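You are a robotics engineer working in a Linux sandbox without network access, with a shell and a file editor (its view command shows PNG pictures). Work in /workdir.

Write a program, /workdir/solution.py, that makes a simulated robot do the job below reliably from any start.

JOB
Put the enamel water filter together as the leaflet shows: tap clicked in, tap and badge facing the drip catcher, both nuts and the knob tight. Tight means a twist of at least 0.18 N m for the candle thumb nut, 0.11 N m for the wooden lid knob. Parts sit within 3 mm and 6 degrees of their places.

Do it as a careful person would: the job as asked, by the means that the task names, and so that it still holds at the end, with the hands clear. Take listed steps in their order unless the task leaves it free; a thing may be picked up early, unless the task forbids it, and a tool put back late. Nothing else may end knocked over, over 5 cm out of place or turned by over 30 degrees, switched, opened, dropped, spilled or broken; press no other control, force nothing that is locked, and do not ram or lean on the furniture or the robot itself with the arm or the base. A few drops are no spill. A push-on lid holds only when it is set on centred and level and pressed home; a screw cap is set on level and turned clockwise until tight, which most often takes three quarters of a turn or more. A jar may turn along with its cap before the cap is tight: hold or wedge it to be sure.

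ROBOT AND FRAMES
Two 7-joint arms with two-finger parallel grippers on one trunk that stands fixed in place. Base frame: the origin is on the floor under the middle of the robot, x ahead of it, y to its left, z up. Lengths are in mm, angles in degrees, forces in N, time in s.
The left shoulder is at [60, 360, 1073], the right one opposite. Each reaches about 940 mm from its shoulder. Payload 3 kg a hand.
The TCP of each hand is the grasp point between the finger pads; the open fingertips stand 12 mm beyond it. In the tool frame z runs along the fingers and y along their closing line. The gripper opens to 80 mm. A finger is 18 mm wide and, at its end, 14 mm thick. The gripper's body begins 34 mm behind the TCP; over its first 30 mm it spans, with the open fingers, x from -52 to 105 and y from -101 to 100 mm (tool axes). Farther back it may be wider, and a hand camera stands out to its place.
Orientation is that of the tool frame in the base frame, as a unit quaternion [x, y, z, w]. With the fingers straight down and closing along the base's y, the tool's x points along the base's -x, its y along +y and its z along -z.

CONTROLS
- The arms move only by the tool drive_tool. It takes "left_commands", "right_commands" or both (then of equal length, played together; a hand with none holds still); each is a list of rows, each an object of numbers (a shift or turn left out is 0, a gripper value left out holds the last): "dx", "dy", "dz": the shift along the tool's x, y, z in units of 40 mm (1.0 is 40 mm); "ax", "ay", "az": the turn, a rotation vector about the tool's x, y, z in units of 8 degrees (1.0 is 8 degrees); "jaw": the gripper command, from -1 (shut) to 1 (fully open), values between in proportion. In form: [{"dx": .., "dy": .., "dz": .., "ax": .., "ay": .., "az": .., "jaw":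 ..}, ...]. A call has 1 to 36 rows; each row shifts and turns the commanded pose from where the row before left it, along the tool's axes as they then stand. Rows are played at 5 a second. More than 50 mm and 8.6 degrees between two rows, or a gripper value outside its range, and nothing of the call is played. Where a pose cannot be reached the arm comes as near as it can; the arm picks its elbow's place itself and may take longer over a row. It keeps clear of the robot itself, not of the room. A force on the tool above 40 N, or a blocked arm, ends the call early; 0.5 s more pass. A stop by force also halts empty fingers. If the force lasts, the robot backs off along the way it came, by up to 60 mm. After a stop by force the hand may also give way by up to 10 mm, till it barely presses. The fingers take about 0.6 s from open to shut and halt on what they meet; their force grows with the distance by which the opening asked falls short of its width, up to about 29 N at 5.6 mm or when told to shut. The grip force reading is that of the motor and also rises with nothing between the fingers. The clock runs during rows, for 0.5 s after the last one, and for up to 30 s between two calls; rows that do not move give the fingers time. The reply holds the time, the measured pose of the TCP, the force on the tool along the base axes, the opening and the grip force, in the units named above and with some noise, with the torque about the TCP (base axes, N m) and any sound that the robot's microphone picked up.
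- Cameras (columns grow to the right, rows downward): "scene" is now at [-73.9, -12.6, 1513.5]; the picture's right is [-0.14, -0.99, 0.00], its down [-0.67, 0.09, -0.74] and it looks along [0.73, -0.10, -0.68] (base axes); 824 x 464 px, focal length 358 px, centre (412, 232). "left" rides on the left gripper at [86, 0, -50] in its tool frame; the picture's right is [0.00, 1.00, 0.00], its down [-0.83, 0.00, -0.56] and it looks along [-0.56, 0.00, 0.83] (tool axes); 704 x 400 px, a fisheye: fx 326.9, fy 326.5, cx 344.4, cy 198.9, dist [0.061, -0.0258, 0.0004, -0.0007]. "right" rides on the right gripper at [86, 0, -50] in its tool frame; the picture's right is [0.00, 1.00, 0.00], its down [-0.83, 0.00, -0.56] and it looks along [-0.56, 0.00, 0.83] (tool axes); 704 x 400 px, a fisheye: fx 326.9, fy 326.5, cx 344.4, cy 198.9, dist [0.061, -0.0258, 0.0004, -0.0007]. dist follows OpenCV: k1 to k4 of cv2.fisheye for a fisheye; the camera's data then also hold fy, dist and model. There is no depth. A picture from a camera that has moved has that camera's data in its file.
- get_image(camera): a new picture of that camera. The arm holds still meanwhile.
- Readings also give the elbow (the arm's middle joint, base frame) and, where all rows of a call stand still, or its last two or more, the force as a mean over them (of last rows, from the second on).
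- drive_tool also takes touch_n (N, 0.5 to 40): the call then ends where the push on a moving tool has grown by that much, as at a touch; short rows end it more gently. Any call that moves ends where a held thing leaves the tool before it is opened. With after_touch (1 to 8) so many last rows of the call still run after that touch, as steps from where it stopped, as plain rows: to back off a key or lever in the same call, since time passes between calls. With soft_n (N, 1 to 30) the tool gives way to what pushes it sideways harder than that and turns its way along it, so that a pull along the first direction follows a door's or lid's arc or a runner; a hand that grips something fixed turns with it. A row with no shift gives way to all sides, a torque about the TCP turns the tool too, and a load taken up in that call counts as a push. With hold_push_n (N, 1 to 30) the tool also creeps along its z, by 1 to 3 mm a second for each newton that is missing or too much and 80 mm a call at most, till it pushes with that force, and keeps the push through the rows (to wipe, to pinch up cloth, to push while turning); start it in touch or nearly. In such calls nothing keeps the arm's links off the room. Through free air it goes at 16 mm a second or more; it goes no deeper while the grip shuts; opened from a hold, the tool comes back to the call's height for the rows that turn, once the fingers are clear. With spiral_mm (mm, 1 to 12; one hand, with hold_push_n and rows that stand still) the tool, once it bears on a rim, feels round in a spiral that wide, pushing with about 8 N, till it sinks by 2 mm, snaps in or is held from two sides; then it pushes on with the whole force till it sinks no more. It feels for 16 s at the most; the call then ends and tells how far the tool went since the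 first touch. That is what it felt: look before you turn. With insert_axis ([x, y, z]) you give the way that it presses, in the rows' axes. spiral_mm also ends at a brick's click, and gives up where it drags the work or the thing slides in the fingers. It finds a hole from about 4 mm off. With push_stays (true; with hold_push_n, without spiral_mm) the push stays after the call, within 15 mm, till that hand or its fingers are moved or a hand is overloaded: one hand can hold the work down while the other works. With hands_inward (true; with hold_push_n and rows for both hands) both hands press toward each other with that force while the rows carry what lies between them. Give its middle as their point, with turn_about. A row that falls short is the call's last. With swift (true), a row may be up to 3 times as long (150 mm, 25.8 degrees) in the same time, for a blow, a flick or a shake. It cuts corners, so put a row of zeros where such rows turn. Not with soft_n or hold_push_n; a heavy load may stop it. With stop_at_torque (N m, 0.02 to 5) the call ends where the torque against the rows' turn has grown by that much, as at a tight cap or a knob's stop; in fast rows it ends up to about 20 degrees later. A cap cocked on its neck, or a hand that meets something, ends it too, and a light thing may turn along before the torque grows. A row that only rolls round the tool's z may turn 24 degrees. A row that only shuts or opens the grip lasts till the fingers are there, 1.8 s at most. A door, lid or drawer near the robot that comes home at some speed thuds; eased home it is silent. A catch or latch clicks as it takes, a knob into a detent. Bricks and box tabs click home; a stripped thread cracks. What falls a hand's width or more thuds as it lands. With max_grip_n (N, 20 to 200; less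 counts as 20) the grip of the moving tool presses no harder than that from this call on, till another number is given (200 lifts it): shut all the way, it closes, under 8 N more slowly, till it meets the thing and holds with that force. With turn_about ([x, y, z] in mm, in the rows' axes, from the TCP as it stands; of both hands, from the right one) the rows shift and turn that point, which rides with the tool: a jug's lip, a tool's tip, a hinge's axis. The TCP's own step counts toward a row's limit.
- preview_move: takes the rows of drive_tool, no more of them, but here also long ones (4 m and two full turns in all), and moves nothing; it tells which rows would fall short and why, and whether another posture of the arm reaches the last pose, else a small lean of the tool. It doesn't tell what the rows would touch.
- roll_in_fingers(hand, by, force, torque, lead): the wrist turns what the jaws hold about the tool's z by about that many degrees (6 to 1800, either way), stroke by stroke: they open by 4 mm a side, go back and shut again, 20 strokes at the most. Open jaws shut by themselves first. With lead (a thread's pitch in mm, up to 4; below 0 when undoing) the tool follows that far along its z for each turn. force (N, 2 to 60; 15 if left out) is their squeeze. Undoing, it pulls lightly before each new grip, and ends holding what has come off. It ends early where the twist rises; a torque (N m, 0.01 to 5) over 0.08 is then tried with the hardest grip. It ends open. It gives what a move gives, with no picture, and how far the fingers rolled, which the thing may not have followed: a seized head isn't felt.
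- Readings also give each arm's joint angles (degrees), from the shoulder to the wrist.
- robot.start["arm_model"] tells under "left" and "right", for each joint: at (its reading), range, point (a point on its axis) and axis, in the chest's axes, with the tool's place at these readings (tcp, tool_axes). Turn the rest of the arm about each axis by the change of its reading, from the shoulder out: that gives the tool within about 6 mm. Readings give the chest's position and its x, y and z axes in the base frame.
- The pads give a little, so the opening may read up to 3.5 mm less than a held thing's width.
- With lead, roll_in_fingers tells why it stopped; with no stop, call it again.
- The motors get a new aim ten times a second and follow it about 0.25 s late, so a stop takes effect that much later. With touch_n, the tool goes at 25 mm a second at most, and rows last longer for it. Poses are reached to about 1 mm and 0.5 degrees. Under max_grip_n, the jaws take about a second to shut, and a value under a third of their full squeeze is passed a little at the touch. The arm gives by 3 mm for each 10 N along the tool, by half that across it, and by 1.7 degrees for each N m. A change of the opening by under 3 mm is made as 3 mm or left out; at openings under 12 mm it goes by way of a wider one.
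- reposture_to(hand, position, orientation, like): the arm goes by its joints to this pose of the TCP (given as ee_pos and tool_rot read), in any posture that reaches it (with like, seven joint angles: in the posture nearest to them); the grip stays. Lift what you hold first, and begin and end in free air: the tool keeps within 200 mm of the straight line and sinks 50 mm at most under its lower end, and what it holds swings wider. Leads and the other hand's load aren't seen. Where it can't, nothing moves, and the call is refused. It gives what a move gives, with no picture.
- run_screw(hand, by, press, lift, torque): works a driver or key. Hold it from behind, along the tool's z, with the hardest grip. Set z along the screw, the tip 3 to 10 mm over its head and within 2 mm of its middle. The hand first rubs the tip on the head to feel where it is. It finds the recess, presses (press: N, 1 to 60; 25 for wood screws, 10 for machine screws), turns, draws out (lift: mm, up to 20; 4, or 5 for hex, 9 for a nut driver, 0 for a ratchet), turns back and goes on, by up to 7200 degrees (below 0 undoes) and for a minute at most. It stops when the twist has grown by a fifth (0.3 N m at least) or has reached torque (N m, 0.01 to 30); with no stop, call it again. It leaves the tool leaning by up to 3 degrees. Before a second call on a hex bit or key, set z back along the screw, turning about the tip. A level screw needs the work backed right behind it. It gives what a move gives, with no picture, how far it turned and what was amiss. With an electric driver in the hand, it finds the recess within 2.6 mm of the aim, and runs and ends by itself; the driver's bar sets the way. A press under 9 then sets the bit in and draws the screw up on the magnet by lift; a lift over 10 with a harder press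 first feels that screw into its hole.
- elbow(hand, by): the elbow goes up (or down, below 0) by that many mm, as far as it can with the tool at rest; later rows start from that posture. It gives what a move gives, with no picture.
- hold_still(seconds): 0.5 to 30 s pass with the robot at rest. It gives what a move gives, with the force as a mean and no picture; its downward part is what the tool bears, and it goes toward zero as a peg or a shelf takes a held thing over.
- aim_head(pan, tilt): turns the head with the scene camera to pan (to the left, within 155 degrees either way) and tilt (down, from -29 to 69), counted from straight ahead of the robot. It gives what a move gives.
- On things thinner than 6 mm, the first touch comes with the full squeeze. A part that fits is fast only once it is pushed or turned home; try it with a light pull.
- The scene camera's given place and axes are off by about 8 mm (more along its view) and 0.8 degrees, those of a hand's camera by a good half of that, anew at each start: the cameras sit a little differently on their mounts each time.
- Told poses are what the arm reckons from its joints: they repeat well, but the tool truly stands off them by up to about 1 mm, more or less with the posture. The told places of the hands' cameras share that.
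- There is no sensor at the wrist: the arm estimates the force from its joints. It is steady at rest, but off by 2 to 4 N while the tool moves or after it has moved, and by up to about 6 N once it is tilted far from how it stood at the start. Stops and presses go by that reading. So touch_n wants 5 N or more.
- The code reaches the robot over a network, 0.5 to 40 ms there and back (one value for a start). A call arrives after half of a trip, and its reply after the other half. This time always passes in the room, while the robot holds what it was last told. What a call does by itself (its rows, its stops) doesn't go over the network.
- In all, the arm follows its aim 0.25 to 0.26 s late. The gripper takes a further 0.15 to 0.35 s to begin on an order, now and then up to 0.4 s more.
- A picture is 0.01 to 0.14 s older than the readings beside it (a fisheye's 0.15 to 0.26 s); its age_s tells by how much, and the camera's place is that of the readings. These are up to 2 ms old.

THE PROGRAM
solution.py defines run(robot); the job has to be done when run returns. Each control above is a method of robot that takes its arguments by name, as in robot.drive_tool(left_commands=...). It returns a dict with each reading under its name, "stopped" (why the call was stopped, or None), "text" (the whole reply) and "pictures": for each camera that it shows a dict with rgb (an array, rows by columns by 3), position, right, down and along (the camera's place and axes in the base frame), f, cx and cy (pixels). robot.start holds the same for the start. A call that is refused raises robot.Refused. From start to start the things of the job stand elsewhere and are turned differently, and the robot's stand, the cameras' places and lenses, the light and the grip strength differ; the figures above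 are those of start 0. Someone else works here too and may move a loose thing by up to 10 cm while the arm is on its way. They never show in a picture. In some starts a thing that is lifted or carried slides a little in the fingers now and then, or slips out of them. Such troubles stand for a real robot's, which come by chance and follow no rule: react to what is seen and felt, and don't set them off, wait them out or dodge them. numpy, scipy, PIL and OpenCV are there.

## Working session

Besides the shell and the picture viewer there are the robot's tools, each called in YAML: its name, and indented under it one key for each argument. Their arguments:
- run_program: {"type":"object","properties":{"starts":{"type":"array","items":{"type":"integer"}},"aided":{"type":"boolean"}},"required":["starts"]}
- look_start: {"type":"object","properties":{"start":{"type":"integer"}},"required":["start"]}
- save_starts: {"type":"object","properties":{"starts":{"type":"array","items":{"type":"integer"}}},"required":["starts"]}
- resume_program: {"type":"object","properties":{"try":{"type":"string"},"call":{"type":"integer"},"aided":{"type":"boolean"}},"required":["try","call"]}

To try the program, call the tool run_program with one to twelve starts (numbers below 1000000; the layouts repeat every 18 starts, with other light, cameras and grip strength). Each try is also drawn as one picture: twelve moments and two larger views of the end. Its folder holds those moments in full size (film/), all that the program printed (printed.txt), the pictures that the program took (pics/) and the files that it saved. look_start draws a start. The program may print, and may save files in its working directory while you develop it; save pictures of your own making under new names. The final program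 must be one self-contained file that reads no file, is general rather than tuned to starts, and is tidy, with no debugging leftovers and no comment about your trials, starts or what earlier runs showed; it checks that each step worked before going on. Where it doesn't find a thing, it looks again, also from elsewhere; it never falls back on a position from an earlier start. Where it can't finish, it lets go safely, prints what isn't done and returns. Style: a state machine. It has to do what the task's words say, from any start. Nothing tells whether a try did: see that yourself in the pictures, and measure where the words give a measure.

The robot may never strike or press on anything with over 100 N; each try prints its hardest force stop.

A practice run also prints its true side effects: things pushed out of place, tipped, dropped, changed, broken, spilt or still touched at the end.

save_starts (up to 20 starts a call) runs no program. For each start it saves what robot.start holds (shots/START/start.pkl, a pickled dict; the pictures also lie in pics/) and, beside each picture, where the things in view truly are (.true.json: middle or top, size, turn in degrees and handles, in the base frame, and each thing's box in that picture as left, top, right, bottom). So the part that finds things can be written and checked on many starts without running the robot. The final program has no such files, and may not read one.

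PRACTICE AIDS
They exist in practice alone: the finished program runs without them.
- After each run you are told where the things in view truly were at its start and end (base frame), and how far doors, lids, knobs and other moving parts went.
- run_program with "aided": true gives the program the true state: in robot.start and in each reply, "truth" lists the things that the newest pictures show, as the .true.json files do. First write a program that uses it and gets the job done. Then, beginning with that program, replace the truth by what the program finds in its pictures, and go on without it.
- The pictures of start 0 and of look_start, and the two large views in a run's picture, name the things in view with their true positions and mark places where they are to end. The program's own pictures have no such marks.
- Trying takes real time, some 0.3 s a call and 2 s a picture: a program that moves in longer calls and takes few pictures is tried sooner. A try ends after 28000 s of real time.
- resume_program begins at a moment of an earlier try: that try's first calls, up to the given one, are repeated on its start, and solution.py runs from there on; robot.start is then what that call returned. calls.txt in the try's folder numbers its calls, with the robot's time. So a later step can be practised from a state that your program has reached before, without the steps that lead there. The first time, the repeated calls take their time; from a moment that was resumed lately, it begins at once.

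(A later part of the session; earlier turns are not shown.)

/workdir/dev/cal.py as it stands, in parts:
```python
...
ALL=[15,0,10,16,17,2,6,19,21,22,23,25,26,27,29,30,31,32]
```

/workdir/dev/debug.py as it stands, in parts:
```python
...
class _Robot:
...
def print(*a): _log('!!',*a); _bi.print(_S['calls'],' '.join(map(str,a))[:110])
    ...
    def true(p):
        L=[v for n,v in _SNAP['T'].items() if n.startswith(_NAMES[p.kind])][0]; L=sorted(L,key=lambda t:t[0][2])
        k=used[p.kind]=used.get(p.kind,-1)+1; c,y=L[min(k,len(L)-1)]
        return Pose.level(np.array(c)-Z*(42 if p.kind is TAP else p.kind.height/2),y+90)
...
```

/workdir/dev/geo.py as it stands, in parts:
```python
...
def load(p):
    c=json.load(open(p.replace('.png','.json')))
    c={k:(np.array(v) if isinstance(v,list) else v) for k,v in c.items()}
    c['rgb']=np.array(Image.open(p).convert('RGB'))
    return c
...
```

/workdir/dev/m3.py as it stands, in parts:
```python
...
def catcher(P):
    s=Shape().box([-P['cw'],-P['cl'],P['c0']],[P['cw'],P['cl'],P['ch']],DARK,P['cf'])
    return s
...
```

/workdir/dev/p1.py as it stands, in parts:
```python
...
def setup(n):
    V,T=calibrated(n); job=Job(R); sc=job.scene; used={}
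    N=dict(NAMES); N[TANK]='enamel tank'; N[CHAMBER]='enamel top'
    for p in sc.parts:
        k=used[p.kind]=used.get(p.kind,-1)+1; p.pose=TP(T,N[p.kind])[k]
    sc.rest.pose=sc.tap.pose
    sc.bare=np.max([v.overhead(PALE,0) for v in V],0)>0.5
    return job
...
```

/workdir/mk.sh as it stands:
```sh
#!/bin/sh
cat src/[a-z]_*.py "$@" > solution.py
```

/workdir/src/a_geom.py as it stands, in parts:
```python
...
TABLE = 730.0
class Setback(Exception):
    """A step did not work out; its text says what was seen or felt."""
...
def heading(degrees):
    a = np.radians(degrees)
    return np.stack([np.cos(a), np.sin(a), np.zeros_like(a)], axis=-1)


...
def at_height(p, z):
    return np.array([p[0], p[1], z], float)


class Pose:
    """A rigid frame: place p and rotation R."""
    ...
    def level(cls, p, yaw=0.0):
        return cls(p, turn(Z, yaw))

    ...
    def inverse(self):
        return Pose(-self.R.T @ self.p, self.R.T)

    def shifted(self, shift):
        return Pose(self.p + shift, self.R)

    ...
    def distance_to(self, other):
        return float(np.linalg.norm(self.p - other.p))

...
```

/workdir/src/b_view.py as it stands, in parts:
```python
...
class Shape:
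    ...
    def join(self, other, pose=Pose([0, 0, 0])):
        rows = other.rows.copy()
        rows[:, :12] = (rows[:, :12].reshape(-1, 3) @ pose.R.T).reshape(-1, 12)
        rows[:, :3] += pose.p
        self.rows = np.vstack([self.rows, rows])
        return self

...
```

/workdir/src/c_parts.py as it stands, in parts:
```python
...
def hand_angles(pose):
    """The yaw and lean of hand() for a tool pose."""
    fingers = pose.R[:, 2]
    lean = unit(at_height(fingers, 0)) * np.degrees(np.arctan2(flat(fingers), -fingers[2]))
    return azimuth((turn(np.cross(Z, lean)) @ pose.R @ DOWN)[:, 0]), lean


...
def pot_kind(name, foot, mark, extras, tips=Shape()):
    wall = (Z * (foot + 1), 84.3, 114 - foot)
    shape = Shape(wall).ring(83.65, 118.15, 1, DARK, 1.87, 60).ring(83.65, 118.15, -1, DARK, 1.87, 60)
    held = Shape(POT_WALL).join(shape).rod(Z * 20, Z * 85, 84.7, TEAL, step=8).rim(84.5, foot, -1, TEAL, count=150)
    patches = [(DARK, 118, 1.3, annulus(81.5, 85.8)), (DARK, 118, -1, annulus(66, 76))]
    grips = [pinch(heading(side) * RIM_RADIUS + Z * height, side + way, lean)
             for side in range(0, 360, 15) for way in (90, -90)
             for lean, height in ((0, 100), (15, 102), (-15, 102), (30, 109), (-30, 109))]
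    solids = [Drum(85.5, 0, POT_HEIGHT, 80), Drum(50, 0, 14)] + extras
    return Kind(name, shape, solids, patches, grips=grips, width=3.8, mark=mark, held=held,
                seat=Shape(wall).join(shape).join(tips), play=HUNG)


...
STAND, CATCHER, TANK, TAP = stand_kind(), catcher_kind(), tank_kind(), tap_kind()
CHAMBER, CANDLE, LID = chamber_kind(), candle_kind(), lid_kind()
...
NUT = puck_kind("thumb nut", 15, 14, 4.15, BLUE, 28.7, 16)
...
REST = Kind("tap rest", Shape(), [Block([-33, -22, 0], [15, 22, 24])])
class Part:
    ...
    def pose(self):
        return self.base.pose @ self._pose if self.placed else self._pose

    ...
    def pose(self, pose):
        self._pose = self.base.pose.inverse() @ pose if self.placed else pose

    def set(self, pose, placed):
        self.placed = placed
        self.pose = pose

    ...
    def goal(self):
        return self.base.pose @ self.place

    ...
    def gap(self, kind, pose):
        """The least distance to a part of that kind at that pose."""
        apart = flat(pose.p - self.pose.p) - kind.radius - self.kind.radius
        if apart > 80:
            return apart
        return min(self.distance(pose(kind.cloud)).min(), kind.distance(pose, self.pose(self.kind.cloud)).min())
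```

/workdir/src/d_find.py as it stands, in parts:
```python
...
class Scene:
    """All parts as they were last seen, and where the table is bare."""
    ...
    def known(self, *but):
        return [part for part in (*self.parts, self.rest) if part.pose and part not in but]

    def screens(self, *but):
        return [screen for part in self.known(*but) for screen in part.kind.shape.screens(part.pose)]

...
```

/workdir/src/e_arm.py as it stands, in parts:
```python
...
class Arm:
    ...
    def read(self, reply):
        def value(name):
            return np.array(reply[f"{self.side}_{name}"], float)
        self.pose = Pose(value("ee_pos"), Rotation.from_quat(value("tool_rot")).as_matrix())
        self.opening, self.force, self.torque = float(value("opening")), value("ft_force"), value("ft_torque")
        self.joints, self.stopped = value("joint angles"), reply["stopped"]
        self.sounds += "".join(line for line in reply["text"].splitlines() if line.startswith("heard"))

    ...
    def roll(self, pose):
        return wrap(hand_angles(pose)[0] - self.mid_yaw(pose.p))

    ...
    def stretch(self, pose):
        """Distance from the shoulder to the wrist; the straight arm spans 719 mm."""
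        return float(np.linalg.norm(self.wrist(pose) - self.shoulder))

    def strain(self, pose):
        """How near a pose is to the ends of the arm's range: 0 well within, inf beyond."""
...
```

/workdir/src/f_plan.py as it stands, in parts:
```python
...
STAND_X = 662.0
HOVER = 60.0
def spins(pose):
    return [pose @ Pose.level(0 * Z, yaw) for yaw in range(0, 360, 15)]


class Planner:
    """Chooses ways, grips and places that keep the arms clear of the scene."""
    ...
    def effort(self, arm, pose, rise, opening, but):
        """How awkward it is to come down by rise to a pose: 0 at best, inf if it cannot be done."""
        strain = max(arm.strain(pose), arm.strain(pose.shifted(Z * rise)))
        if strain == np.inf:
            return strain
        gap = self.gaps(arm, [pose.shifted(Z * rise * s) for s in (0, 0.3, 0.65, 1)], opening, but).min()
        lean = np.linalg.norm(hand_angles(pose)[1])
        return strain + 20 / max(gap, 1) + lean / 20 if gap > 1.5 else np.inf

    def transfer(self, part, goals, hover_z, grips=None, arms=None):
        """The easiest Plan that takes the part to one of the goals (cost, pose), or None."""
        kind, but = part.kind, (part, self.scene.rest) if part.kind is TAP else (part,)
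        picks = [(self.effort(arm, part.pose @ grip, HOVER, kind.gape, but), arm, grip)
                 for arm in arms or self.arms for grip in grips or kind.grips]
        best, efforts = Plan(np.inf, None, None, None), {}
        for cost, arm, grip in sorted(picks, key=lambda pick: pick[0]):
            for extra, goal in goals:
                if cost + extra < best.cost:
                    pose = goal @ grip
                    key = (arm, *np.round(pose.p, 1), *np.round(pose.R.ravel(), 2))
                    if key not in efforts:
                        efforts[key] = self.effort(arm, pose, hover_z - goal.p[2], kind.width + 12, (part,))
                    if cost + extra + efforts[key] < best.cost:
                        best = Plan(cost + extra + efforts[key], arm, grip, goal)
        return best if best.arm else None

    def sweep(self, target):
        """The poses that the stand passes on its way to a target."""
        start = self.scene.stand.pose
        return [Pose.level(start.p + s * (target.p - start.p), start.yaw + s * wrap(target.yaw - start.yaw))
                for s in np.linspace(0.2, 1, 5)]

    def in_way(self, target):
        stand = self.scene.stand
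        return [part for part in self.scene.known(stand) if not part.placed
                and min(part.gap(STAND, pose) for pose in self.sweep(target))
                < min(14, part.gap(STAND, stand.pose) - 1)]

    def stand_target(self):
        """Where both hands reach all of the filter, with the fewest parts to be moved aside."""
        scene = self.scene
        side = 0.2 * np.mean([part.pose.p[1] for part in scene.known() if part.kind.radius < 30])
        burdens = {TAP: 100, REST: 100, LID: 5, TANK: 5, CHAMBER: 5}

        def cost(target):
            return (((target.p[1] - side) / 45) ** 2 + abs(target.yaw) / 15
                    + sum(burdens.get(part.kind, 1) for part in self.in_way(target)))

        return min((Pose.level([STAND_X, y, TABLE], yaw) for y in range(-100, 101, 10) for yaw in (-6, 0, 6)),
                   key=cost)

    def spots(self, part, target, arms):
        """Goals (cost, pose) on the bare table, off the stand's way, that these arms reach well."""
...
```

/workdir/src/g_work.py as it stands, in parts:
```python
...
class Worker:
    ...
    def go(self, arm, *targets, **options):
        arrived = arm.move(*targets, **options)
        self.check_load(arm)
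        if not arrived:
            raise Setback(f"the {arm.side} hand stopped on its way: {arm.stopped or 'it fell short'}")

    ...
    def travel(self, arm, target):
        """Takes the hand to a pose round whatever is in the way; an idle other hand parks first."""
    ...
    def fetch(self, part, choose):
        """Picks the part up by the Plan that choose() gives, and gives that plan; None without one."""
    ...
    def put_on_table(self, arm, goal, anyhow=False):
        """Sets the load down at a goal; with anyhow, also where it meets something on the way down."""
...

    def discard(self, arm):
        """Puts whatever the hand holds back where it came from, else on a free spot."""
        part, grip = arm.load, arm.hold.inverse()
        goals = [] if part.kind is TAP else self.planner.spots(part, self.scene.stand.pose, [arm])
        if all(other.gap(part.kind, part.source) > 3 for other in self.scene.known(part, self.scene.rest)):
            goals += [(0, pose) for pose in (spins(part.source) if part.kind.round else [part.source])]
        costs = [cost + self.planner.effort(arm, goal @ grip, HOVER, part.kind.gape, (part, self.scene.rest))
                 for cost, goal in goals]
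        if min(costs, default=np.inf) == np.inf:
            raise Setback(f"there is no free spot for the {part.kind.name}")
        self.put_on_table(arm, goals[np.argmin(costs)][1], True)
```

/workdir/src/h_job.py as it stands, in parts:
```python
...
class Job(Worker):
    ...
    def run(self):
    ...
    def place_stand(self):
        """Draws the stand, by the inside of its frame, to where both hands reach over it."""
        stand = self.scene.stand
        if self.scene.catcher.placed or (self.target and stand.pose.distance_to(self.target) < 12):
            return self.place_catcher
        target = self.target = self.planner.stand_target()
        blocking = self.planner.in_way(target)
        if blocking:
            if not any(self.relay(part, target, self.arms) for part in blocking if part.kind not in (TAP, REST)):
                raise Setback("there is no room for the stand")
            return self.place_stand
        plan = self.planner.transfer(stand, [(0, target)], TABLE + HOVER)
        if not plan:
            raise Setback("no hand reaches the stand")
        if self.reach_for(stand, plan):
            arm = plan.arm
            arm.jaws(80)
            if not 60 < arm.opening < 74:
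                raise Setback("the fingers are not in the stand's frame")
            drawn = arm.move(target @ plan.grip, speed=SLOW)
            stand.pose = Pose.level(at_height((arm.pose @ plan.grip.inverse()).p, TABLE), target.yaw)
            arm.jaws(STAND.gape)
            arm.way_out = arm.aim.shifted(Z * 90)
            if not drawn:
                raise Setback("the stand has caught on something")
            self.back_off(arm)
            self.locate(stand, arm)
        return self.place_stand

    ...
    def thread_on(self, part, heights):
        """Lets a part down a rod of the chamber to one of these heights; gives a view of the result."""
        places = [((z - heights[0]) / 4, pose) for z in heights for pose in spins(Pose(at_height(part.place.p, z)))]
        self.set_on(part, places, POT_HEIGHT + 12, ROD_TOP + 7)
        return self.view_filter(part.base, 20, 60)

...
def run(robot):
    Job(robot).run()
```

View /workdir/runs/044_start10/film.png

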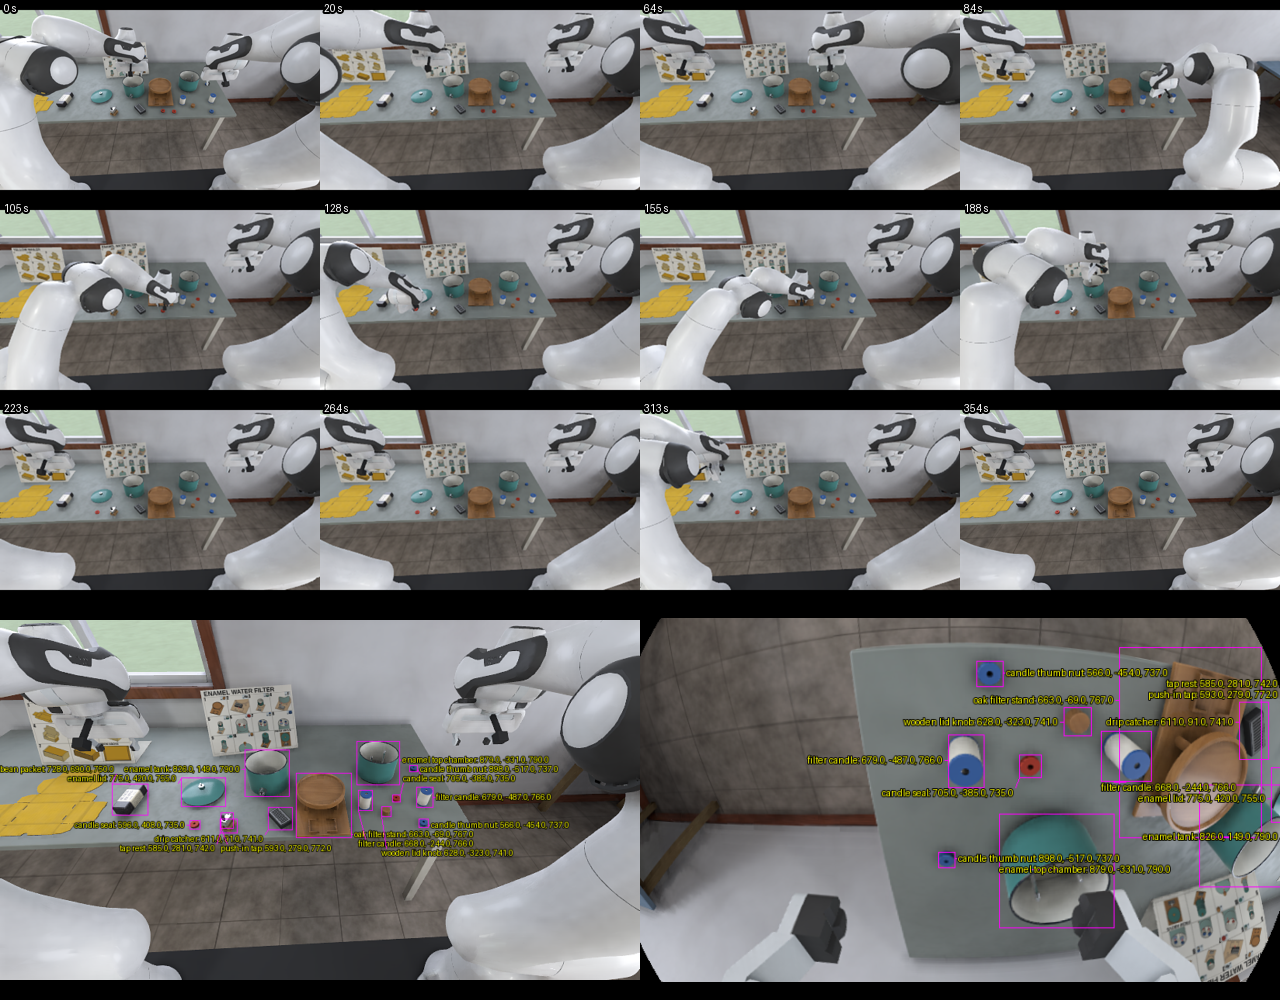

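```bash
cd /workdir && cat dev/cal.py dev/p1.py; ls shots | head -40; nproc; python3 - <<'EOF'
import json,glob
f=sorted(glob.glob('/workdir/shots/0/pics/*.true.json'))
print(f); print(json.load(open(f[0]))[:3] if f else '')
EOF
```

```text
from s1 import *
def calibrated(n):
    f=[f for f in glob.glob('../runs/*_start%s/survey.pkl'%n)][0]; c=f.replace('survey','cal2')
    V,T=loadsurvey(f)
    if os.path.exists(c):
        for v,(m,p,R) in zip(V,pickle.load(open(c,'rb'))): v.lens.mount=m; v.tool=Pose(p,R)
    else:
        calibrate(landmarks(V)); pickle.dump([(v.lens.mount,v.tool.p,v.tool.R) for v in V],open(c,'wb'))
    return V,T
def TP(T,name): return [Pose.level(at_height(t['centre'],730),t['yaw']+90) for t in T if t['name'].startswith(name)]
ALL=[15,0,10,16,17,2,6,19,21,22,23,25,26,27,29,30,31,32]
# offline planning check on true layouts
from cal import *
import lib
for f in ('g_work','h_job'): exec(compile(open('/workdir/src/%s.py'%f).read(),f,'exec'))
class R:
    start=pickle.load(open('/workdir/shots/0/start.pkl','rb')); Refused=KeyError
def setup(n):
    V,T=calibrated(n); job=Job(R); sc=job.scene; used={}
    N=dict(NAMES); N[TANK]='enamel tank'; N[CHAMBER]='enamel top'
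    for p in sc.parts:
        k=used[p.kind]=used.get(p.kind,-1)+1; p.pose=TP(T,N[p.kind])[k]
    sc.rest.pose=sc.tap.pose
    sc.bare=np.max([v.overhead(PALE,0) for v in V],0)>0.5
    return job
if __name__=='__main__':
    ims=[]
    for n in ALL:
        job=setup(n); t0=time.time(); t=job.planner.stand_target(); print(n%18,t.p,round(t.yaw),[p.kind.name for p in job.planner.in_way(t)],'%.1f'%(time.time()-t0))
        ims.append(np.dstack([job.scene.bare.astype(np.uint8)*255]*3)[::-1,::-1])
    sheet(ims,W=1600)
0
1
10
11
12
13
14
15
16
17
2
3
4
5
6
7
8
9
2
['/workdir/shots/0/pics/000_left.true.json', '/workdir/shots/0/pics/000_right.true.json', '/workdir/shots/0/pics/000_scene.true.json']Traceback (most recent call last):
  File "<stdin>", line 3, in <module>
KeyError: slice(None, 3, None)
```

```bash
cd /workdir && cat > /tmp/e4.py <<'EOF'
import sys; sys.path.insert(0,'/workdir/dev'); from sub import sub
F='src/f_plan.py'
sub(F,'''    def in_way(self, target):
        stand = self.scene.stand
        return [part for part in self.scene.known(stand) if not part.placed
                and min(part.gap(STAND, pose) for pose in self.sweep(target))
                < min(14, part.gap(STAND, stand.pose) - 1)]
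''','''    def shut_in(self, part, target):
        """Whether the filter, standing at the target and built up to this part, keeps the hands from it."""
        kind, future = part.kind, Planner(Scene(), self.arms)
        if kind is REST or part.gap(STAND, target) > 130:
            return False
        future.scene.stand.pose = target
        for pot in (future.scene.tank, future.scene.chamber)[:{CATCHER: 0, TANK: 0, TAP: 1, CHAMBER: 1}.get(kind, 2)]:
            pot.set(pot.goal, True)
        return not any(future.effort(arm, part.pose @ grip, HOVER, kind.gape, ()) < 6
                       for grip in kind.grips for arm in self.arms)

    def in_way(self, target):
        """The loose parts that the stand would hit on its way to a target, or shut in there."""
        stand = self.scene.stand
        return [part for part in self.scene.known(stand) if not part.placed
                and (min(part.gap(STAND, pose) for pose in self.sweep(target))
                     < min(14, part.gap(STAND, stand.pose) - 1) or self.shut_in(part, target))]
''')
sub(F,'''        burdens = {TAP: 100, REST: 100, LID: 5, TANK: 5, CHAMBER: 5}

        def cost(target):
            return (((target.p[1] - side) / 45) ** 2 + abs(target.yaw) / 15
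                    + sum(burdens.get(part.kind, 1) for part in self.in_way(target)))

        return min((Pose.level([STAND_X, y, TABLE], yaw) for y in range(-100, 101, 10) for yaw in (-6, 0, 6)),
                   key=cost)
''','''        burdens = {TAP: 100, REST: 100, LID: 5, TANK: 5, CHAMBER: 5,
                   CATCHER: 100 if self.shut_in(scene.catcher, scene.stand.pose) else 1}
        best_cost, best = np.inf, None
        for cost, y, yaw in sorted((((y - side) / 45) ** 2 + abs(yaw) / 15, y, yaw)
                                   for y in range(-140, 141, 10) for yaw in (-6, 0, 6)):
            if cost < best_cost:
                target = Pose.level([STAND_X, y, TABLE], yaw)
                cost += sum(burdens.get(part.kind, 1) for part in self.in_way(target))
                if cost < best_cost:
                    best_cost, best = cost, target
        return best
''')
F='src/h_job.py'
sub(F,'''        stand = self.scene.stand
        if self.scene.catcher.placed or (self.target and stand.pose.distance_to(self.target) < 12):
            return self.place_catcher
''','''        stand, catcher = self.scene.stand, self.scene.catcher
        there = self.target and stand.pose.distance_to(self.target) < 12
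        if catcher.placed or (there and self.planner.transfer(catcher, [(0, catcher.pose)], TABLE)):
            return self.place_catcher
''')
EOF
python3 /tmp/e4.py; cat > dev/dry.py <<'EOF'
# offline dry run of the planning with ideal motion and sight; optional random mover
from p1 import *
import random,time,traceback
class FakeFit:
    good=True; support=1; hits=expected=50; merit=25
    def __init__(s,p): s.pose=p
def dry(n,seed,verbose=False):
    job=setup(n); sc=job.scene; rng=np.random.default_rng(seed*100+n); log=[]
    victims=set() if seed==0 else set(rng.choice([p for p in sc.parts if p.kind is not TAP],3,replace=False))
    for arm in job.arms:
        def move(*t,arm=arm,**k): arm.aim=arm.pose=t[-1]; arm.stopped=None; return True
        def jaws(o,arm=arm): arm.opening=66 if o==80 and arm.way_out else max(o,4)
        arm.move=move; arm.jaws=jaws; arm.grips=lambda k:True; arm.rest=arm.unwind=lambda:None; arm.look=lambda:None
        arm.press=lambda *a,**k:True; arm.aim=arm.pose=arm.home
    job.busy=job.arms[0]
    sc.notice=lambda *a:None; sc.follow=sc.find_yaw=sc.follow_turn=lambda *a:True; sc.sight=lambda p,*a,**k:FakeFit(p.pose)
    sc.take_stock=lambda v:[]; job.survey=lambda s:[]
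    job.check_hold=lambda *a:True; job.screw_down=lambda *a:None
    def lower(arm,t,b): job.go(arm,t); return 0
    job.lower=lower; job.push_home=lambda arm,t,a:(job.go(arm,t),True)[1]; job.aim_tap=lambda arm:sc.tap.goal@arm.hold.inverse()
    job.engage=lambda arm,part,place:job.go(arm,part.base.pose@place@arm.hold.inverse())
    def seals():
        for s in sc.seals:
            if not s.placed: job.thread_on(s,(83,91,97))
        return job.place_candles
    seals.__name__='place_seals'; job.place_seals=seals
    def locate(part,arm):
        if part in victims and not part.placed and part.source is None and not (part is sc.stand and job.target and part.pose.distance_to(job.target)<12):
            victims.discard(part)
            for _ in range(200):
                p=Pose.level(part.pose.p+heading(rng.uniform(0,360))*rng.uniform(30,100),part.pose.yaw+rng.uniform(-15,15))
                c=p(part.kind.cloud)
                if c[:,0].min()>530 and c[:,0].max()<990 and abs(c[:,1]).max()<640 and all(o.gap(part.kind,p)>8 for o in sc.known(part)):
                    log.append('mover %s %s->%s'%(part.kind.name,part.pose.p[:2].round(),p.p[:2].round())); part.pose=p; break
    job.locate=locate
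    old=job.relay
    def relay(part,t,arms):
        r=old(part,t,arms); log.append('relay %s %s'%(part.kind.name,part.pose.p[:2].round() if r else 'FAILED')); return r
    job.relay=relay
    globals()['print']=lambda *a:log.append(' '.join(map(str,a)))
    t0=time.time()
    try: job.run()
    except Exception: log.append(traceback.format_exc())
    globals().pop('print')
    ok=log[-1].startswith('The water')
    print(n%18,seed,'OK ' if ok else 'BAD',sc.stand.pose.p[1].round(),'%.0fs'%(time.time()-t0),'; '.join(log[:-1] if ok else log)[:600],flush=True)
    return job
if __name__=='__main__':
    seeds=[int(s) for s in sys.argv[1].split(',')]; L=[n for n in ALL if len(sys.argv)<3 or str(n%18) in sys.argv[2].split(',')]
    for seed in seeds:
        for n in L: dry(n,seed)
EOF
cd dev; export OMP_NUM_THREADS=1 OPENBLAS_NUM_THREADS=1; (timeout 570 python3 dry.py 0 10,0,15,16,17,2,6,1,3 > /tmp/d1.txt 2>&1 &) ; timeout 570 python3 dry.py 0 4,5,7,8,9,11,12,13,14; sleep 20; cat /tmp/d1.txt
```

```text
The water filter is put together.
4 0 BAD -110.0 8s relay thumb nut [ 722. -294.]; relay thumb nut [ 722. -330.]
The water filter is put together.
5 0 BAD -10.0 15s relay filter candle [ 794. -384.]; relay candle seal [ 614. -438.]; relay candle seal [ 578. -258.]
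The water filter is put together.
7 0 BAD 20.0 9s relay thumb nut [578. 210.]
The water filter is put together.
8 0 BAD -50.0 9s relay lid knob [ 596. -420.]; relay candle seal [596. 462.]
The water filter is put together.
9 0 BAD -40.0 12s relay candle seal [ 578. -222.]; relay candle seal [ 704. -348.]; relay thumb nut [ 722. -366.]
The water filter is put together.
11 0 BAD -50.0 10s relay candle seal [614. 480.]; relay candle seal [ 596. -510.]
The water filter is put together.
12 0 BAD 10.0 10s relay thumb nut [ 596. -222.]; relay candle seal [578. 246.]; relay drip catcher [650. 336.]
The water filter is put together.
13 0 BAD -70.0 8s relay thumb nut [ 596. -312.]
The water filter is put together.
The water filter is put together.
15 0 BAD 10.0 11s relay thumb nut [ 578. -168.]; relay candle seal [ 740. -276.]; relay candle seal [ 650. -276.]; relay drip catcher [596. 246.]
The water filter is put together.
0 0 BAD -80.0 8s relay candle seal [614. 318.]; relay filter candle [ 668. -456.]
Not done: tank, top chamber, lid, filter candle, filter candle, lid knob, thumb nut, thumb nut, candle seal, candle seal, drip catcher, tap
10 0 BAD -70.0 6s relay candle seal [596. 408.]; relay candle seal [ 704. -384.]
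The water filter is put together.
16 0 BAD -50.0 9s relay thumb nut [ 596. -492.]; relay drip catcher [596. 318.]
The water filter is put together.
17 0 BAD -30.0 10s relay lid knob [ 740. -438.]; relay thumb nut [578. 156.]; relay candle seal [ 650. -474.]
The water filter is put together.
2 0 BAD -40.0 11s relay thumb nut [596. 408.]; relay thumb nut [ 758. -330.]; relay candle seal [ 686. -258.]; relay filter candle [ 794. -420.]; relay lid knob [ 722. -294.]
The water filter is put together.
6 0 BAD -40.0 9s relay lid knob [ 776. -474.]
The water filter is put together.
1 0 BAD 20.0 11s relay thumb nut [ 578. -240.]; relay candle seal [ 596. -474.]; relay lid knob [ 794. -330.]
The water filter is put together.
Traceback (most recent call last):
  File "/workdir/dev/dry.py", line 51, in <module>
    for n in L: dry(n,seed)
                ~~~^^^^^^^^
  File "/workdir/dev/dry.py", line 45, in dry
    ok=log[-1].startswith('The water')
       ~~~^^^^
IndexError: list index out of rangeTraceback (most recent call last):
  File "/workdir/dev/dry.py", line 51, in <module>
    for n in L: dry(n,seed)
                ~~~^^^^^^^^
  File "/workdir/dev/dry.py", line 45, in dry
    ok=log[-1].startswith('The water')
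       ~~~^^^^
IndexError: list index out of range
```

```bash
cd /workdir/dev && sed -i "s/globals()\['print'\]=lambda/sys.modules['p1'].print=lambda/; s/globals().pop('print')/del sys.modules['p1'].print/" dry.py && cat > /tmp/t.py <<'EOF'
import sys; sys.path.insert(0,'/workdir/dev')
from dry import *
job=dry(10,0); sc=job.scene; pl=job.planner
print(sc.stand.pose.p,sc.stand.pose.yaw,sc.catcher.pose.p,sc.catcher.pose.yaw, pl.shut_in(sc.catcher,sc.stand.pose))
for g in CATCHER.grips:
    e=[pl.effort(a,sc.catcher.pose@g,HOVER,CATCHER.gape,(sc.catcher,)) for a in job.arms]
    if min(e)<np.inf: print(g.p,hand_angles(g),e)
EOF
python3 /tmp/t.py
```

```text
10 0 BAD -70.0 6s relay candle seal [596. 408.]; relay candle seal [ 704. -384.]; Not done: tank, top chamber, lid, filter candle, filter candle, lid knob, thumb nut, thumb nut, candle seal, candle seal, drip catcher, tap
[662. -70. 730.] 0.0 [611.  91. 730.] -53.99999999999999 False
```

```bash
cd /workdir && cat > /tmp/e5.py <<'EOF'
import sys; sys.path.insert(0,'/workdir/dev'); from sub import sub
F='src/f_plan.py'
s=open(F).read()
a=s.index('    def shut_in'); b=s.index('    def stand_target')
s=s[:a]+'''    def can_take(self, part, limit=np.inf):
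        """Whether some hand gets at a part with less than that effort."""
        return any(self.effort(arm, part.pose @ grip, HOVER, part.kind.gape, self.scene.under(part)) < limit
                   for grip in part.kind.grips for arm in self.arms)

    def shut_in(self, part, target):
        """Whether the filter, standing at the target and built up to this part, keeps the hands from it."""
        if part.kind is REST or part.gap(STAND, target) > 130:
            return False
        future = self.scene.copy()
        future.stand.pose = target
        for pot in (future.tank, future.chamber)[:{CATCHER: 0, TANK: 0, TAP: 1, CHAMBER: 1}.get(part.kind, 2)]:
            pot.set(pot.goal, True)
        return not Planner(future, self.arms).can_take(future.parts[self.scene.parts.index(part)], 6)

    def in_way(self, target):
        """The loose parts that the stand would hit on its way to a target, or shut in there."""
        stand = self.scene.stand

        def hit(part):
            least = min(14, part.gap(STAND, stand.pose) - 1)
            return any(part.gap(STAND, pose) < least for pose in self.sweep(target))

        return [part for part in self.scene.known(stand)
                if hit(part) or (self.shut_in(part, target) and self.can_take(part))]

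'''+s[b:]
open(F,'w').write(s)
sub(F,'''        burdens = {TAP: 100, REST: 100, LID: 5, TANK: 5, CHAMBER: 5,
                   CATCHER: 100 if self.shut_in(scene.catcher, scene.stand.pose) else 1}
''','''        burdens, cornered = {TAP: 100, REST: 100, LID: 5, TANK: 5, CHAMBER: 5}, not self.can_take(scene.catcher)
''')
sub(F,'''for part in self.in_way(target))
                if cost''','''for part in self.in_way(target))
                cost += 50 * (cornered and self.shut_in(scene.catcher, target))
                if cost''')
sub(F,'''        kind, but = part.kind, (part, self.scene.rest) if part.kind is TAP else (part,)
        picks = [(self.effort(arm, part.pose @ grip, HOVER, kind.gape, but), arm, grip)''','''        kind = part.kind
        picks = [(self.effort(arm, part.pose @ grip, HOVER, kind.gape, self.scene.under(part)), arm, grip)''')
F='src/d_find.py'
sub(F,'''    def screens(self, *but):''','''    def under(self, part):
        """What lies between the fingers as they take a part."""
        return (part, self.rest) if part is self.tap else (part,)

    def copy(self):
        scene = Scene()
        for ours, theirs in zip((*self.parts, self.rest), (*scene.parts, scene.rest)):
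            theirs.pose = ours.pose
        return scene

    def screens(self, *but):''')
F='src/h_job.py'
sub(F,'''(there and self.planner.transfer(catcher, [(0, catcher.pose)], TABLE)):
            return self.place_catcher
        target = self.target = self.planner.stand_target()
''','''(there and self.planner.can_take(catcher)):
            return self.place_catcher
        target = self.target = self.planner.stand_target()
        if stand.pose.distance_to(target) < 6:
            return self.place_catcher
''')
EOF
python3 /tmp/e5.py; cd dev; export OMP_NUM_THREADS=1 OPENBLAS_NUM_THREADS=1; (timeout 570 python3 dry.py 0,1 > /tmp/d1.txt 2>&1 &) ; timeout 570 python3 dry.py 2,3 > /tmp/d2.txt 2>&1; cat /tmp/d1.txt | grep -E '^[0-9]+ 0'; cat /tmp/d1.txt /tmp/d2.txt | grep -c OK; cat /tmp/d1.txt /tmp/d2.txt | grep -vE '^[0-9]+ 0' | grep -E 'BAD|FAILED|: '
```

```text
15 0 OK  10.0 14s relay thumb nut [ 578. -168.]; relay candle seal [ 740. -276.]; relay candle seal [ 650. -276.]; relay drip catcher [596. 246.]
0 0 OK  -80.0 8s relay candle seal [614. 318.]; relay filter candle [ 668. -456.]
10 0 OK  -80.0 9s relay candle seal [596. 408.]; relay candle seal [ 704. -384.]; relay thumb nut [ 776. -510.]
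16 0 OK  -50.0 10s relay thumb nut [ 596. -492.]; relay drip catcher [596. 318.]
17 0 OK  -30.0 11s relay lid knob [ 740. -438.]; relay thumb nut [578. 156.]; relay candle seal [ 650. -474.]
2 0 OK  -40.0 11s relay thumb nut [596. 408.]; relay thumb nut [ 758. -330.]; relay candle seal [ 686. -258.]; relay filter candle [ 794. -420.]; relay lid knob [ 722. -294.]
6 0 OK  -40.0 11s relay lid knob [ 776. -474.]
1 0 OK  20.0 12s relay thumb nut [ 578. -240.]; relay candle seal [ 596. -474.]; relay lid knob [ 794. -330.]
3 0 OK  -30.0 7s 
4 0 OK  -110.0 8s relay thumb nut [ 722. -294.]; relay thumb nut [ 722. -330.]
5 0 OK  -10.0 15s relay filter candle [ 794. -384.]; relay candle seal [ 614. -438.]; relay candle seal [ 578. -258.]
7 0 OK  20.0 10s relay thumb nut [578. 210.]
8 0 OK  -50.0 10s relay lid knob [ 596. -420.]; relay candle seal [596. 462.]
9 0 OK  -40.0 12s relay candle seal [ 578. -222.]; relay candle seal [ 704. -348.]; relay thumb nut [ 722. -366.]
11 0 OK  -50.0 10s relay candle seal [614. 480.]; relay candle seal [ 596. -510.]
12 0 OK  10.0 11s relay thumb nut [ 596. -222.]; relay candle seal [578. 246.]; relay drip catcher [650. 336.]
13 0 OK  -70.0 8s relay thumb nut [ 596. -312.]
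14 0 OK  -30.0 8s 
68
12 1 BAD 10.0 9s mover thumb nut [593. -58.]->[563. -29.]; relay thumb nut [ 596. -222.]; relay candle seal [578. 246.]; mover drip catcher [672. 333.]->[707. 421.]; relay drip catcher [650. 336.]; relay drip catcher [650. 336.]; relay drip catcher [650. 336.]; place_catcher: no hand can take the drip catcher to its place; relay drip catcher [650. 336.]; relay drip catcher [650. 336.]; relay drip catcher [650. 336.]; place_catcher: no hand can take the drip catcher to its place; relay drip catcher [650. 336.]; relay drip catcher [650. 336.]; relay drip catcher [650. 336.]; place_catcher: no hand can take the d
15 2 BAD 40.0 21s relay thumb nut [ 578. -168.]; relay candle seal [ 740. -276.]; mover candle seal [577.  49.]->[551.  95.]; relay candle seal [ 650. -276.]; mover stand [764.  96.]->[830. 110.]; relay drip catcher [596. 246.]; relay filter candle [ 632. -420.]; relay filter candle [ 632. -420.]; relay filter candle [ 632. -420.]; place_candles: no hand can take the filter candle to its place; relay filter candle [ 632. -420.]; relay filter candle [ 632. -420.]; relay filter candle [ 632. -420.]; place_candles: no hand can take the filter candle to its place; relay filter candle [ 632. -420.]; relay filter can
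15 3 BAD 10.0 9s relay thumb nut [ 578. -168.]; relay candle seal [ 740. -276.]; relay candle seal [ 650. -276.]; relay drip catcher [596. 246.]; mover top chamber [ 916. -125.]->[899. -44.]; relay top chamber FAILED; place_chamber: no hand can take the top chamber to its place; relay top chamber FAILED; place_chamber: no hand can take the top chamber to its place; relay top chamber FAILED; place_chamber: no hand can take the top chamber to its place; relay top chamber FAILED; place_chamber: no hand can take the top chamber to its place; relay top chamber FAILED; place_chamber: no hand can take the top chamber
1 3 BAD 30.0 19s relay thumb nut [ 578. -240.]; mover candle seal [583. -61.]->[572.  -7.]; relay candle seal [ 596. -474.]; mover stand [769.  41.]->[811.  31.]; mover drip catcher [574. 310.]->[600. 252.]; relay filter candle [ 776. -438.]; relay filter candle [ 776. -438.]; relay filter candle [ 776. -438.]; place_candles: no hand can take the filter candle to its place; relay filter candle [ 776. -438.]; relay filter candle [ 776. -438.]; relay filter candle [ 776. -438.]; place_candles: no hand can take the filter candle to its place; relay filter candle [ 776. -438.]; relay filter candle [ 776. -438.]; r
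```

```bash
cd /workdir && cat > /tmp/e6.py <<'EOF'
import sys; sys.path.insert(0,'/workdir/dev'); from sub import sub
F='src/f_plan.py'
sub(F,'''    def transfer(self, part, goals, hover_z, grips=None, arms=None):
        """The easiest Plan that takes the part to one of the goals (cost, pose), or None."""
        kind = part.kind
        picks = [(self.effort(arm, part.pose @ grip,''','''    def transfer(self, part, goals, hover_z, grips=None, arms=None, start=None):
        """The easiest Plan that takes the part (from start) to one of the goals (cost, pose), or None."""
        kind, start = part.kind, start or part.pose
        picks = [(self.effort(arm, start @ grip,''')
sub(F,'''        return strain + 20 / max(gap, 1) + lean / 20 if gap > 1.5 else np.inf''',
'''        return strain + 20 / gap + lean / 20 + max(lean - 36, 0) / 3 if gap > 1.5 else np.inf''')
F='src/c_parts.py'
sub(F,'(30, 109), (-30, 109))]','(30, 109), (-30, 109), (42, 110))]')
F='src/g_work.py'
s=open(F).read()
a=s.index('    def relay'); b=s.index('    def discard')
s=s[:a]+'''    def relay(self, part, target, useful=lambda pose: True):
        """Moves a part to a useful spot off the stand's way to target; tells whether there was a way."""
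        def choose():
            goals = [(cost, pose) for cost, pose in self.planner.spots(part, target, self.arms) if useful(pose)]
            return self.planner.transfer(part, goals, TABLE + 35)

        plan = self.fetch(part, choose)
        if plan:
            self.put_on_table(plan.arm, plan.goal)
        return bool(plan)

    def bring(self, part, places, hover, grips=None):
        """Carries a part to hover mm over its base's origin, above one of the places (cost, pose).

        A part that no hand can take there at once is first put where one can, or has a
        neighbour moved away. Gives the arm and the place.
        """
        base, scene, kind = part.base, self.scene, part.kind

        def choose(start=None):
            goals = [(cost, base.pose @ place) for cost, place in places]
            return self.planner.transfer(part, goals, base.pose.p[2] + hover, grips, start=start)

        @functools.cache
        def leads_on(x, y, yaw):
            return bool(choose(Pose.level([x, y, TABLE], yaw)))

        def useful(pose):
            return leads_on(*pose.p[:2], 0 if kind.round else round(pose.yaw) % 180)

        for _ in range(4):
            plan = self.fetch(part, choose)
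            if plan:
                above = Pose(at_height(plan.goal.p, base.pose.p[2] + hover), plan.goal.R)
                self.travel(plan.arm, above @ plan.arm.hold.inverse())
                plan.arm.way_out = plan.arm.aim
                return plan.arm, base.pose.inverse() @ plan.goal
            if kind is TAP or not self.relay(part, scene.stand.pose, useful):
                gaps = {each: each.gap(kind, part.pose) for each in scene.known(part, scene.stand, scene.tap, scene.rest)
                        if not each.placed}
                if not any(self.relay(each, scene.stand.pose, lambda pose: part.gap(each.kind, pose) > 100)
                           for each in sorted(gaps, key=gaps.get) if gaps[each] < 100):
                    break
        raise Setback(f"no hand can take the {kind.name} to its place")

'''+s[b:]
open(F,'w').write(s)
sub('src/h_job.py','self.relay(part, target, self.arms)','self.relay(part, target)')
sub('dev/dry.py','''    def relay(part,t,arms):
        r=old(part,t,arms)''','''    def relay(part,*a):
        r=old(part,*a)''')
EOF
python3 /tmp/e6.py; cd dev; export OMP_NUM_THREADS=1 OPENBLAS_NUM_THREADS=1; (timeout 570 python3 dry.py 1,4 > /tmp/d1.txt 2>&1 &) ; timeout 570 python3 dry.py 2,3 > /tmp/d2.txt 2>&1; sleep 15; cat /tmp/d1.txt /tmp/d2.txt | grep -c OK; cat /tmp/d1.txt /tmp/d2.txt | grep -E 'BAD|FAILED|: |^(12 1|15 2|15 3|1 3) ' | cut -c1-420
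```

```text
70
9 1 BAD -40.0 17s relay candle seal [ 578. -222.]; relay candle seal [ 704. -348.]; mover tank [839. 309.]->[883. 281.]; mover filter candle [ 814. -369.]->[ 898. -391.]; mover thumb nut [ 688. -184.]->[ 778. -156.]; fit_nuts: there is no free way for the right hand; fit_nuts: there is no free way for the right hand; fit_nuts: there is no free way for the right hand; fit_nuts: there is no free way for the right hand;
12 1 OK  10.0 14s mover thumb nut [593. -58.]->[563. -29.]; relay thumb nut [ 596. -222.]; relay candle seal [578. 246.]; mover drip catcher [672. 333.]->[707. 421.]; relay drip catcher [650. 336.]; mover filter candle [ 595. -345.]->[ 594. -283.]
10 4 OK  -90.0 16s relay candle seal [596. 408.]; relay candle seal [ 704. -384.]; mover drip catcher [611.  91.]->[648. 100.]; relay drip catcher FAILED; relay tank FAILED; place_catcher: no hand can take the drip catcher to its place; relay drip catcher [614. 120.]; mover filter candle [ 679. -487.]->[ 647. -509.]; relay thumb nut [ 776. -510.]; mover lid [775. 420.]->[836. 366.]
15 2 OK  40.0 23s relay thumb nut [ 578. -168.]; relay candle seal [ 740. -276.]; mover candle seal [577.  49.]->[551.  95.]; relay candle seal [ 650. -276.]; mover stand [764.  96.]->[830. 110.]; relay drip catcher [596. 246.]; relay filter candle [578. 210.]; mover thumb nut [ 574. -325.]->[ 554. -293.]; relay lid knob [ 578. -168.]
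15 3 BAD 10.0 10s relay thumb nut [ 578. -168.]; relay candle seal [ 740. -276.]; relay candle seal [ 650. -276.]; relay drip catcher [596. 246.]; mover top chamber [ 916. -125.]->[899. -44.]; relay top chamber FAILED; place_chamber: no hand can take the top chamber to its place; relay top chamber FAILED; place_chamber: no hand can take the top chamber to its place; relay top chamber FAILED; place_chamber: no hand ca
1 3 OK  30.0 21s relay thumb nut [ 578. -240.]; mover candle seal [583. -61.]->[572.  -7.]; relay candle seal [ 596. -474.]; mover stand [769.  41.]->[811.  31.]; mover drip catcher [574. 310.]->[600. 252.]; relay filter candle [596. 228.]; relay thumb nut [ 578. -204.]; relay lid knob [ 578. -168.]
```

```bash
cd /workdir/dev && cat > /tmp/t.py <<'EOF'
import sys; sys.path.insert(0,'/workdir/dev')
from dry import *
job=dry(15,3); sc=job.scene; pl=job.planner; ch=sc.chamber; a=job.arms[1]
for g in CHAMBER.grips:
    p=ch.pose@g
    if max(a.stretch(p),a.stretch(p.shifted(Z*60)))<706:
        print(p.p,np.round(hand_angles(p)[0]),np.linalg.norm(hand_angles(p)[1]).round(),'st',round(a.stretch(p)),round(a.roll(p)),pl.gaps(a,[p,p.shifted(Z*60)],30,(ch,)), pl.effort(a,p,60,30,(ch,)))
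job=dry(27,1); sc=job.scene; pl=job.planner; a=job.arms[1]
print(a.aim.p,hand_angles(a.aim),a.load and a.load.kind.name,[ (n.pose.p,n.placed) for n in sc.nuts]); 
n=[n for n in sc.nuts if not n.placed][0]
places=[(0,n.base.pose@p) for p in spins(n.place.shifted(Z*7.4))]
P=pl.transfer(n,places,n.base.pose.p[2]+106,[g for g in NUT.grips if g.R[2,2]<-.999]); g=n.pose@P.grip
print(P.cost,g.p,hand_angles(g),[ (z,a.strain(g.shifted(Z*z)),pl.gaps(a,[g.shifted(Z*z)],54,(None,))) for z in (60,100,150,200,250,300,350)])
EOF
python3 /tmp/t.py | cut -c1-900
```

```text
15 3 BAD 10.0 10s relay thumb nut [ 578. -168.]; relay candle seal [ 740. -276.]; relay candle seal [ 650. -276.]; relay drip catcher [596. 246.]; mover top chamber [ 916. -125.]->[899. -44.]; relay top chamber FAILED; place_chamber: no hand can take the top chamber to its place; relay top chamber FAILED; place_chamber: no hand can take the top chamber to its place; relay top chamber FAILED; place_chamber: no hand can take the top chamber to its place; relay top chamber FAILED; place_chamber: no hand can take the top chamber to its place; relay top chamber FAILED; place_chamber: no hand can take the top chamber
[850.32  24.03 840.  ] 35.0 42.0 st 690 -36 [-36.12 -14.96] inf
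[834.32   9.2  839.  ] -130.0 30.0 st 692 160 [-26.    1.1] inf
[834.32   9.2  839.  ] 50.0 30.0 st 692 -20 [-26.    -1.12] inf
[834.32   9.2  840.  ] 50.0 42.0 st 675 -20 [-22.63  -2.72] inf
[822.69  -9.27 839.  ] -115.0 30.0 st 687 176 [-25.23 -11.24] inf
[822.69  -9.27 839.  ] 65.0 30.0 st 687 -4 [-25.23 -11.24] inf
[822.69  -9.27 840.  ] 65.0 42.0 st 671 -4 [-29.24 -12.5 ] inf
[816.24 -30.12 839.  ] -100.0 30.0 st 691 -168 [-20.13  -7.23] inf
[816.24 -30.12 839.  ] 80.0 30.0 st 691 12 [-20.13  -7.23] inf
[816.24 -30.12 840.  ] 80.0 42.0 st 680 12 [-26.89  -6.08] inf
[815.41 -51.93 840.  ] 95.0 42.0 st 704 28 [-3.38 13.51] inf
[830.43 -92.52 840.  ] -55.0 42.0 st 705 -119 [-27.39  -7.77] inf
[ 845.26 -108.53  839.  ] -40.0 30.0 st 692 -102 [-18.58 -18.58] inf
[ 845.26 -108.53  840.  ] -40.0 42.0 st 681 -102 [-32.67 -20.26] inf
[ 845.26 -108.53  839.  ] 140.0 30.0 st 692 78 [-3.42 21.86] inf
[ 863.73 -120.15  839.  ] -25.0 30.0 st 687 -86 [-11.68  -6.07] inf
[ 863.73 -120.15  840.  ] -25.0 42.0 st 671 -86 [-19.58  -7.03] inf
[ 863.73 -120.15  839.  ] 155.0 30.0 st 687 94 [-11.68  42.36] inf
[ 884.58 -126.6   839.  ] -10.0 30.0 st 692 -70 [-12.34  29.93] inf
[ 884.58 -126.6   840.  ] -10.0 42.0 st 675 -70 [-3.71 19.93] inf
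[ 884.58 -126.6   839.  ] 170.0 30.0 st 692 110 [-12.34  45.46] inf
[ 906.39 -127.43  840.  ] 5.0 42.0 st 689 -55 [-15.68  15.73] inf
9 1 BAD -40.0 19s relay candle seal [ 578. -222.]; relay candle seal [ 704. -348.]; mover tank [839. 309.]->[883. 281.]; mover filter candle [ 814. -369.]->[ 898. -391.]; mover thumb nut [ 688. -184.]->[ 778. -156.]; fit_nuts: there is no free way for the right hand; fit_nuts: there is no free way for the right hand; fit_nuts: there is no free way for the right hand; fit_nuts: there is no free way for the right hand; fit_nuts: there is no free way for the right hand; Not done: lid, lid knob, thumb nut, thumb nut
[ 580. -500. 1090.] (np.float64(0.0), array([0., 0., 0.])) None [(array([ 778.04, -156.25,  730.  ]), False), (array([558., 110., 730.]), False)]Traceback (most recent call last):
  File "/tmp/t.py", line 12, in <module>
    P=pl.transfer(n,places,n.base.pose.p[2]+106,[g for g in NUT.grips if g.R[2,2]<-.999]); g=n.pose@P.grip
                                                                                                    ^^^^^^
AttributeError: 'NoneType' object has no attribute 'grip'
```

```bash
cd /workdir && python3 - <<'EOF'
import sys; sys.path.insert(0,'/workdir/dev'); from sub import sub
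sub('src/c_parts.py',', (42, 110))]',')]')
sub('src/f_plan.py',' + max(lean - 36, 0) / 3','')
EOF
cd dev && cat > /tmp/t.py <<'EOF'
import sys; sys.path.insert(0,'/workdir/dev')
from dry import *
P=sys.modules['p1'].Planner; old=P.route; seen=[]
def route(s,arm,t):
    r=old(s,arm,t)
    if not r and not seen:
        seen.append(1); print('start',arm.aim.p,hand_angles(arm.aim),'target',t.p,hand_angles(t),arm.load,arm.opening)
        for z in (0,20,50,100,150,200,250,300): p=t.shifted(Z*z); print(z,round(arm.stretch(p)),arm.strain(p),s.gaps(arm,[p],arm.opening))
    return r
P.route=route
job=dry(27,1)
EOF
python3 /tmp/t.py | cut -c1-200
```

```text
9 1 OK  -40.0 16s relay candle seal [ 578. -222.]; relay candle seal [ 704. -348.]; mover tank [839. 309.]->[883. 281.]; mover filter candle [ 814. -369.]->[ 898. -391.]; mover thumb nut [ 688. -184.]
```

```bash
cd /workdir/dev && python3 - <<'EOF'
s=open('dry.py').read()
s=s.replace("def dry(n,seed","""_P=sys.modules['p1'].Planner; _old=_P.route
def _route(s,arm,t):
    r=_old(s,arm,t)
    if not r: sys.modules['p1'].print('NOROUTE',arm.side,arm.aim.p.round(),np.round(hand_angles(arm.aim)[0]),hand_angles(arm.aim)[1].round(),'->',t.p.round(),np.round(hand_angles(t)[0]),hand_angles(t)[1].round(),arm.load and arm.load.kind.name)
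    return r
_P.route=_route
def dry(n,seed""")
open('dry.py','w').write(s)
EOF
export OMP_NUM_THREADS=1 OPENBLAS_NUM_THREADS=1; nohup python3 dry.py 1,2,3,4,5,6,7,8 > /tmp/d1.txt 2>&1 &
cd /workdir; ./mk.sh dev/debug.py
```

```text
(no output)
```

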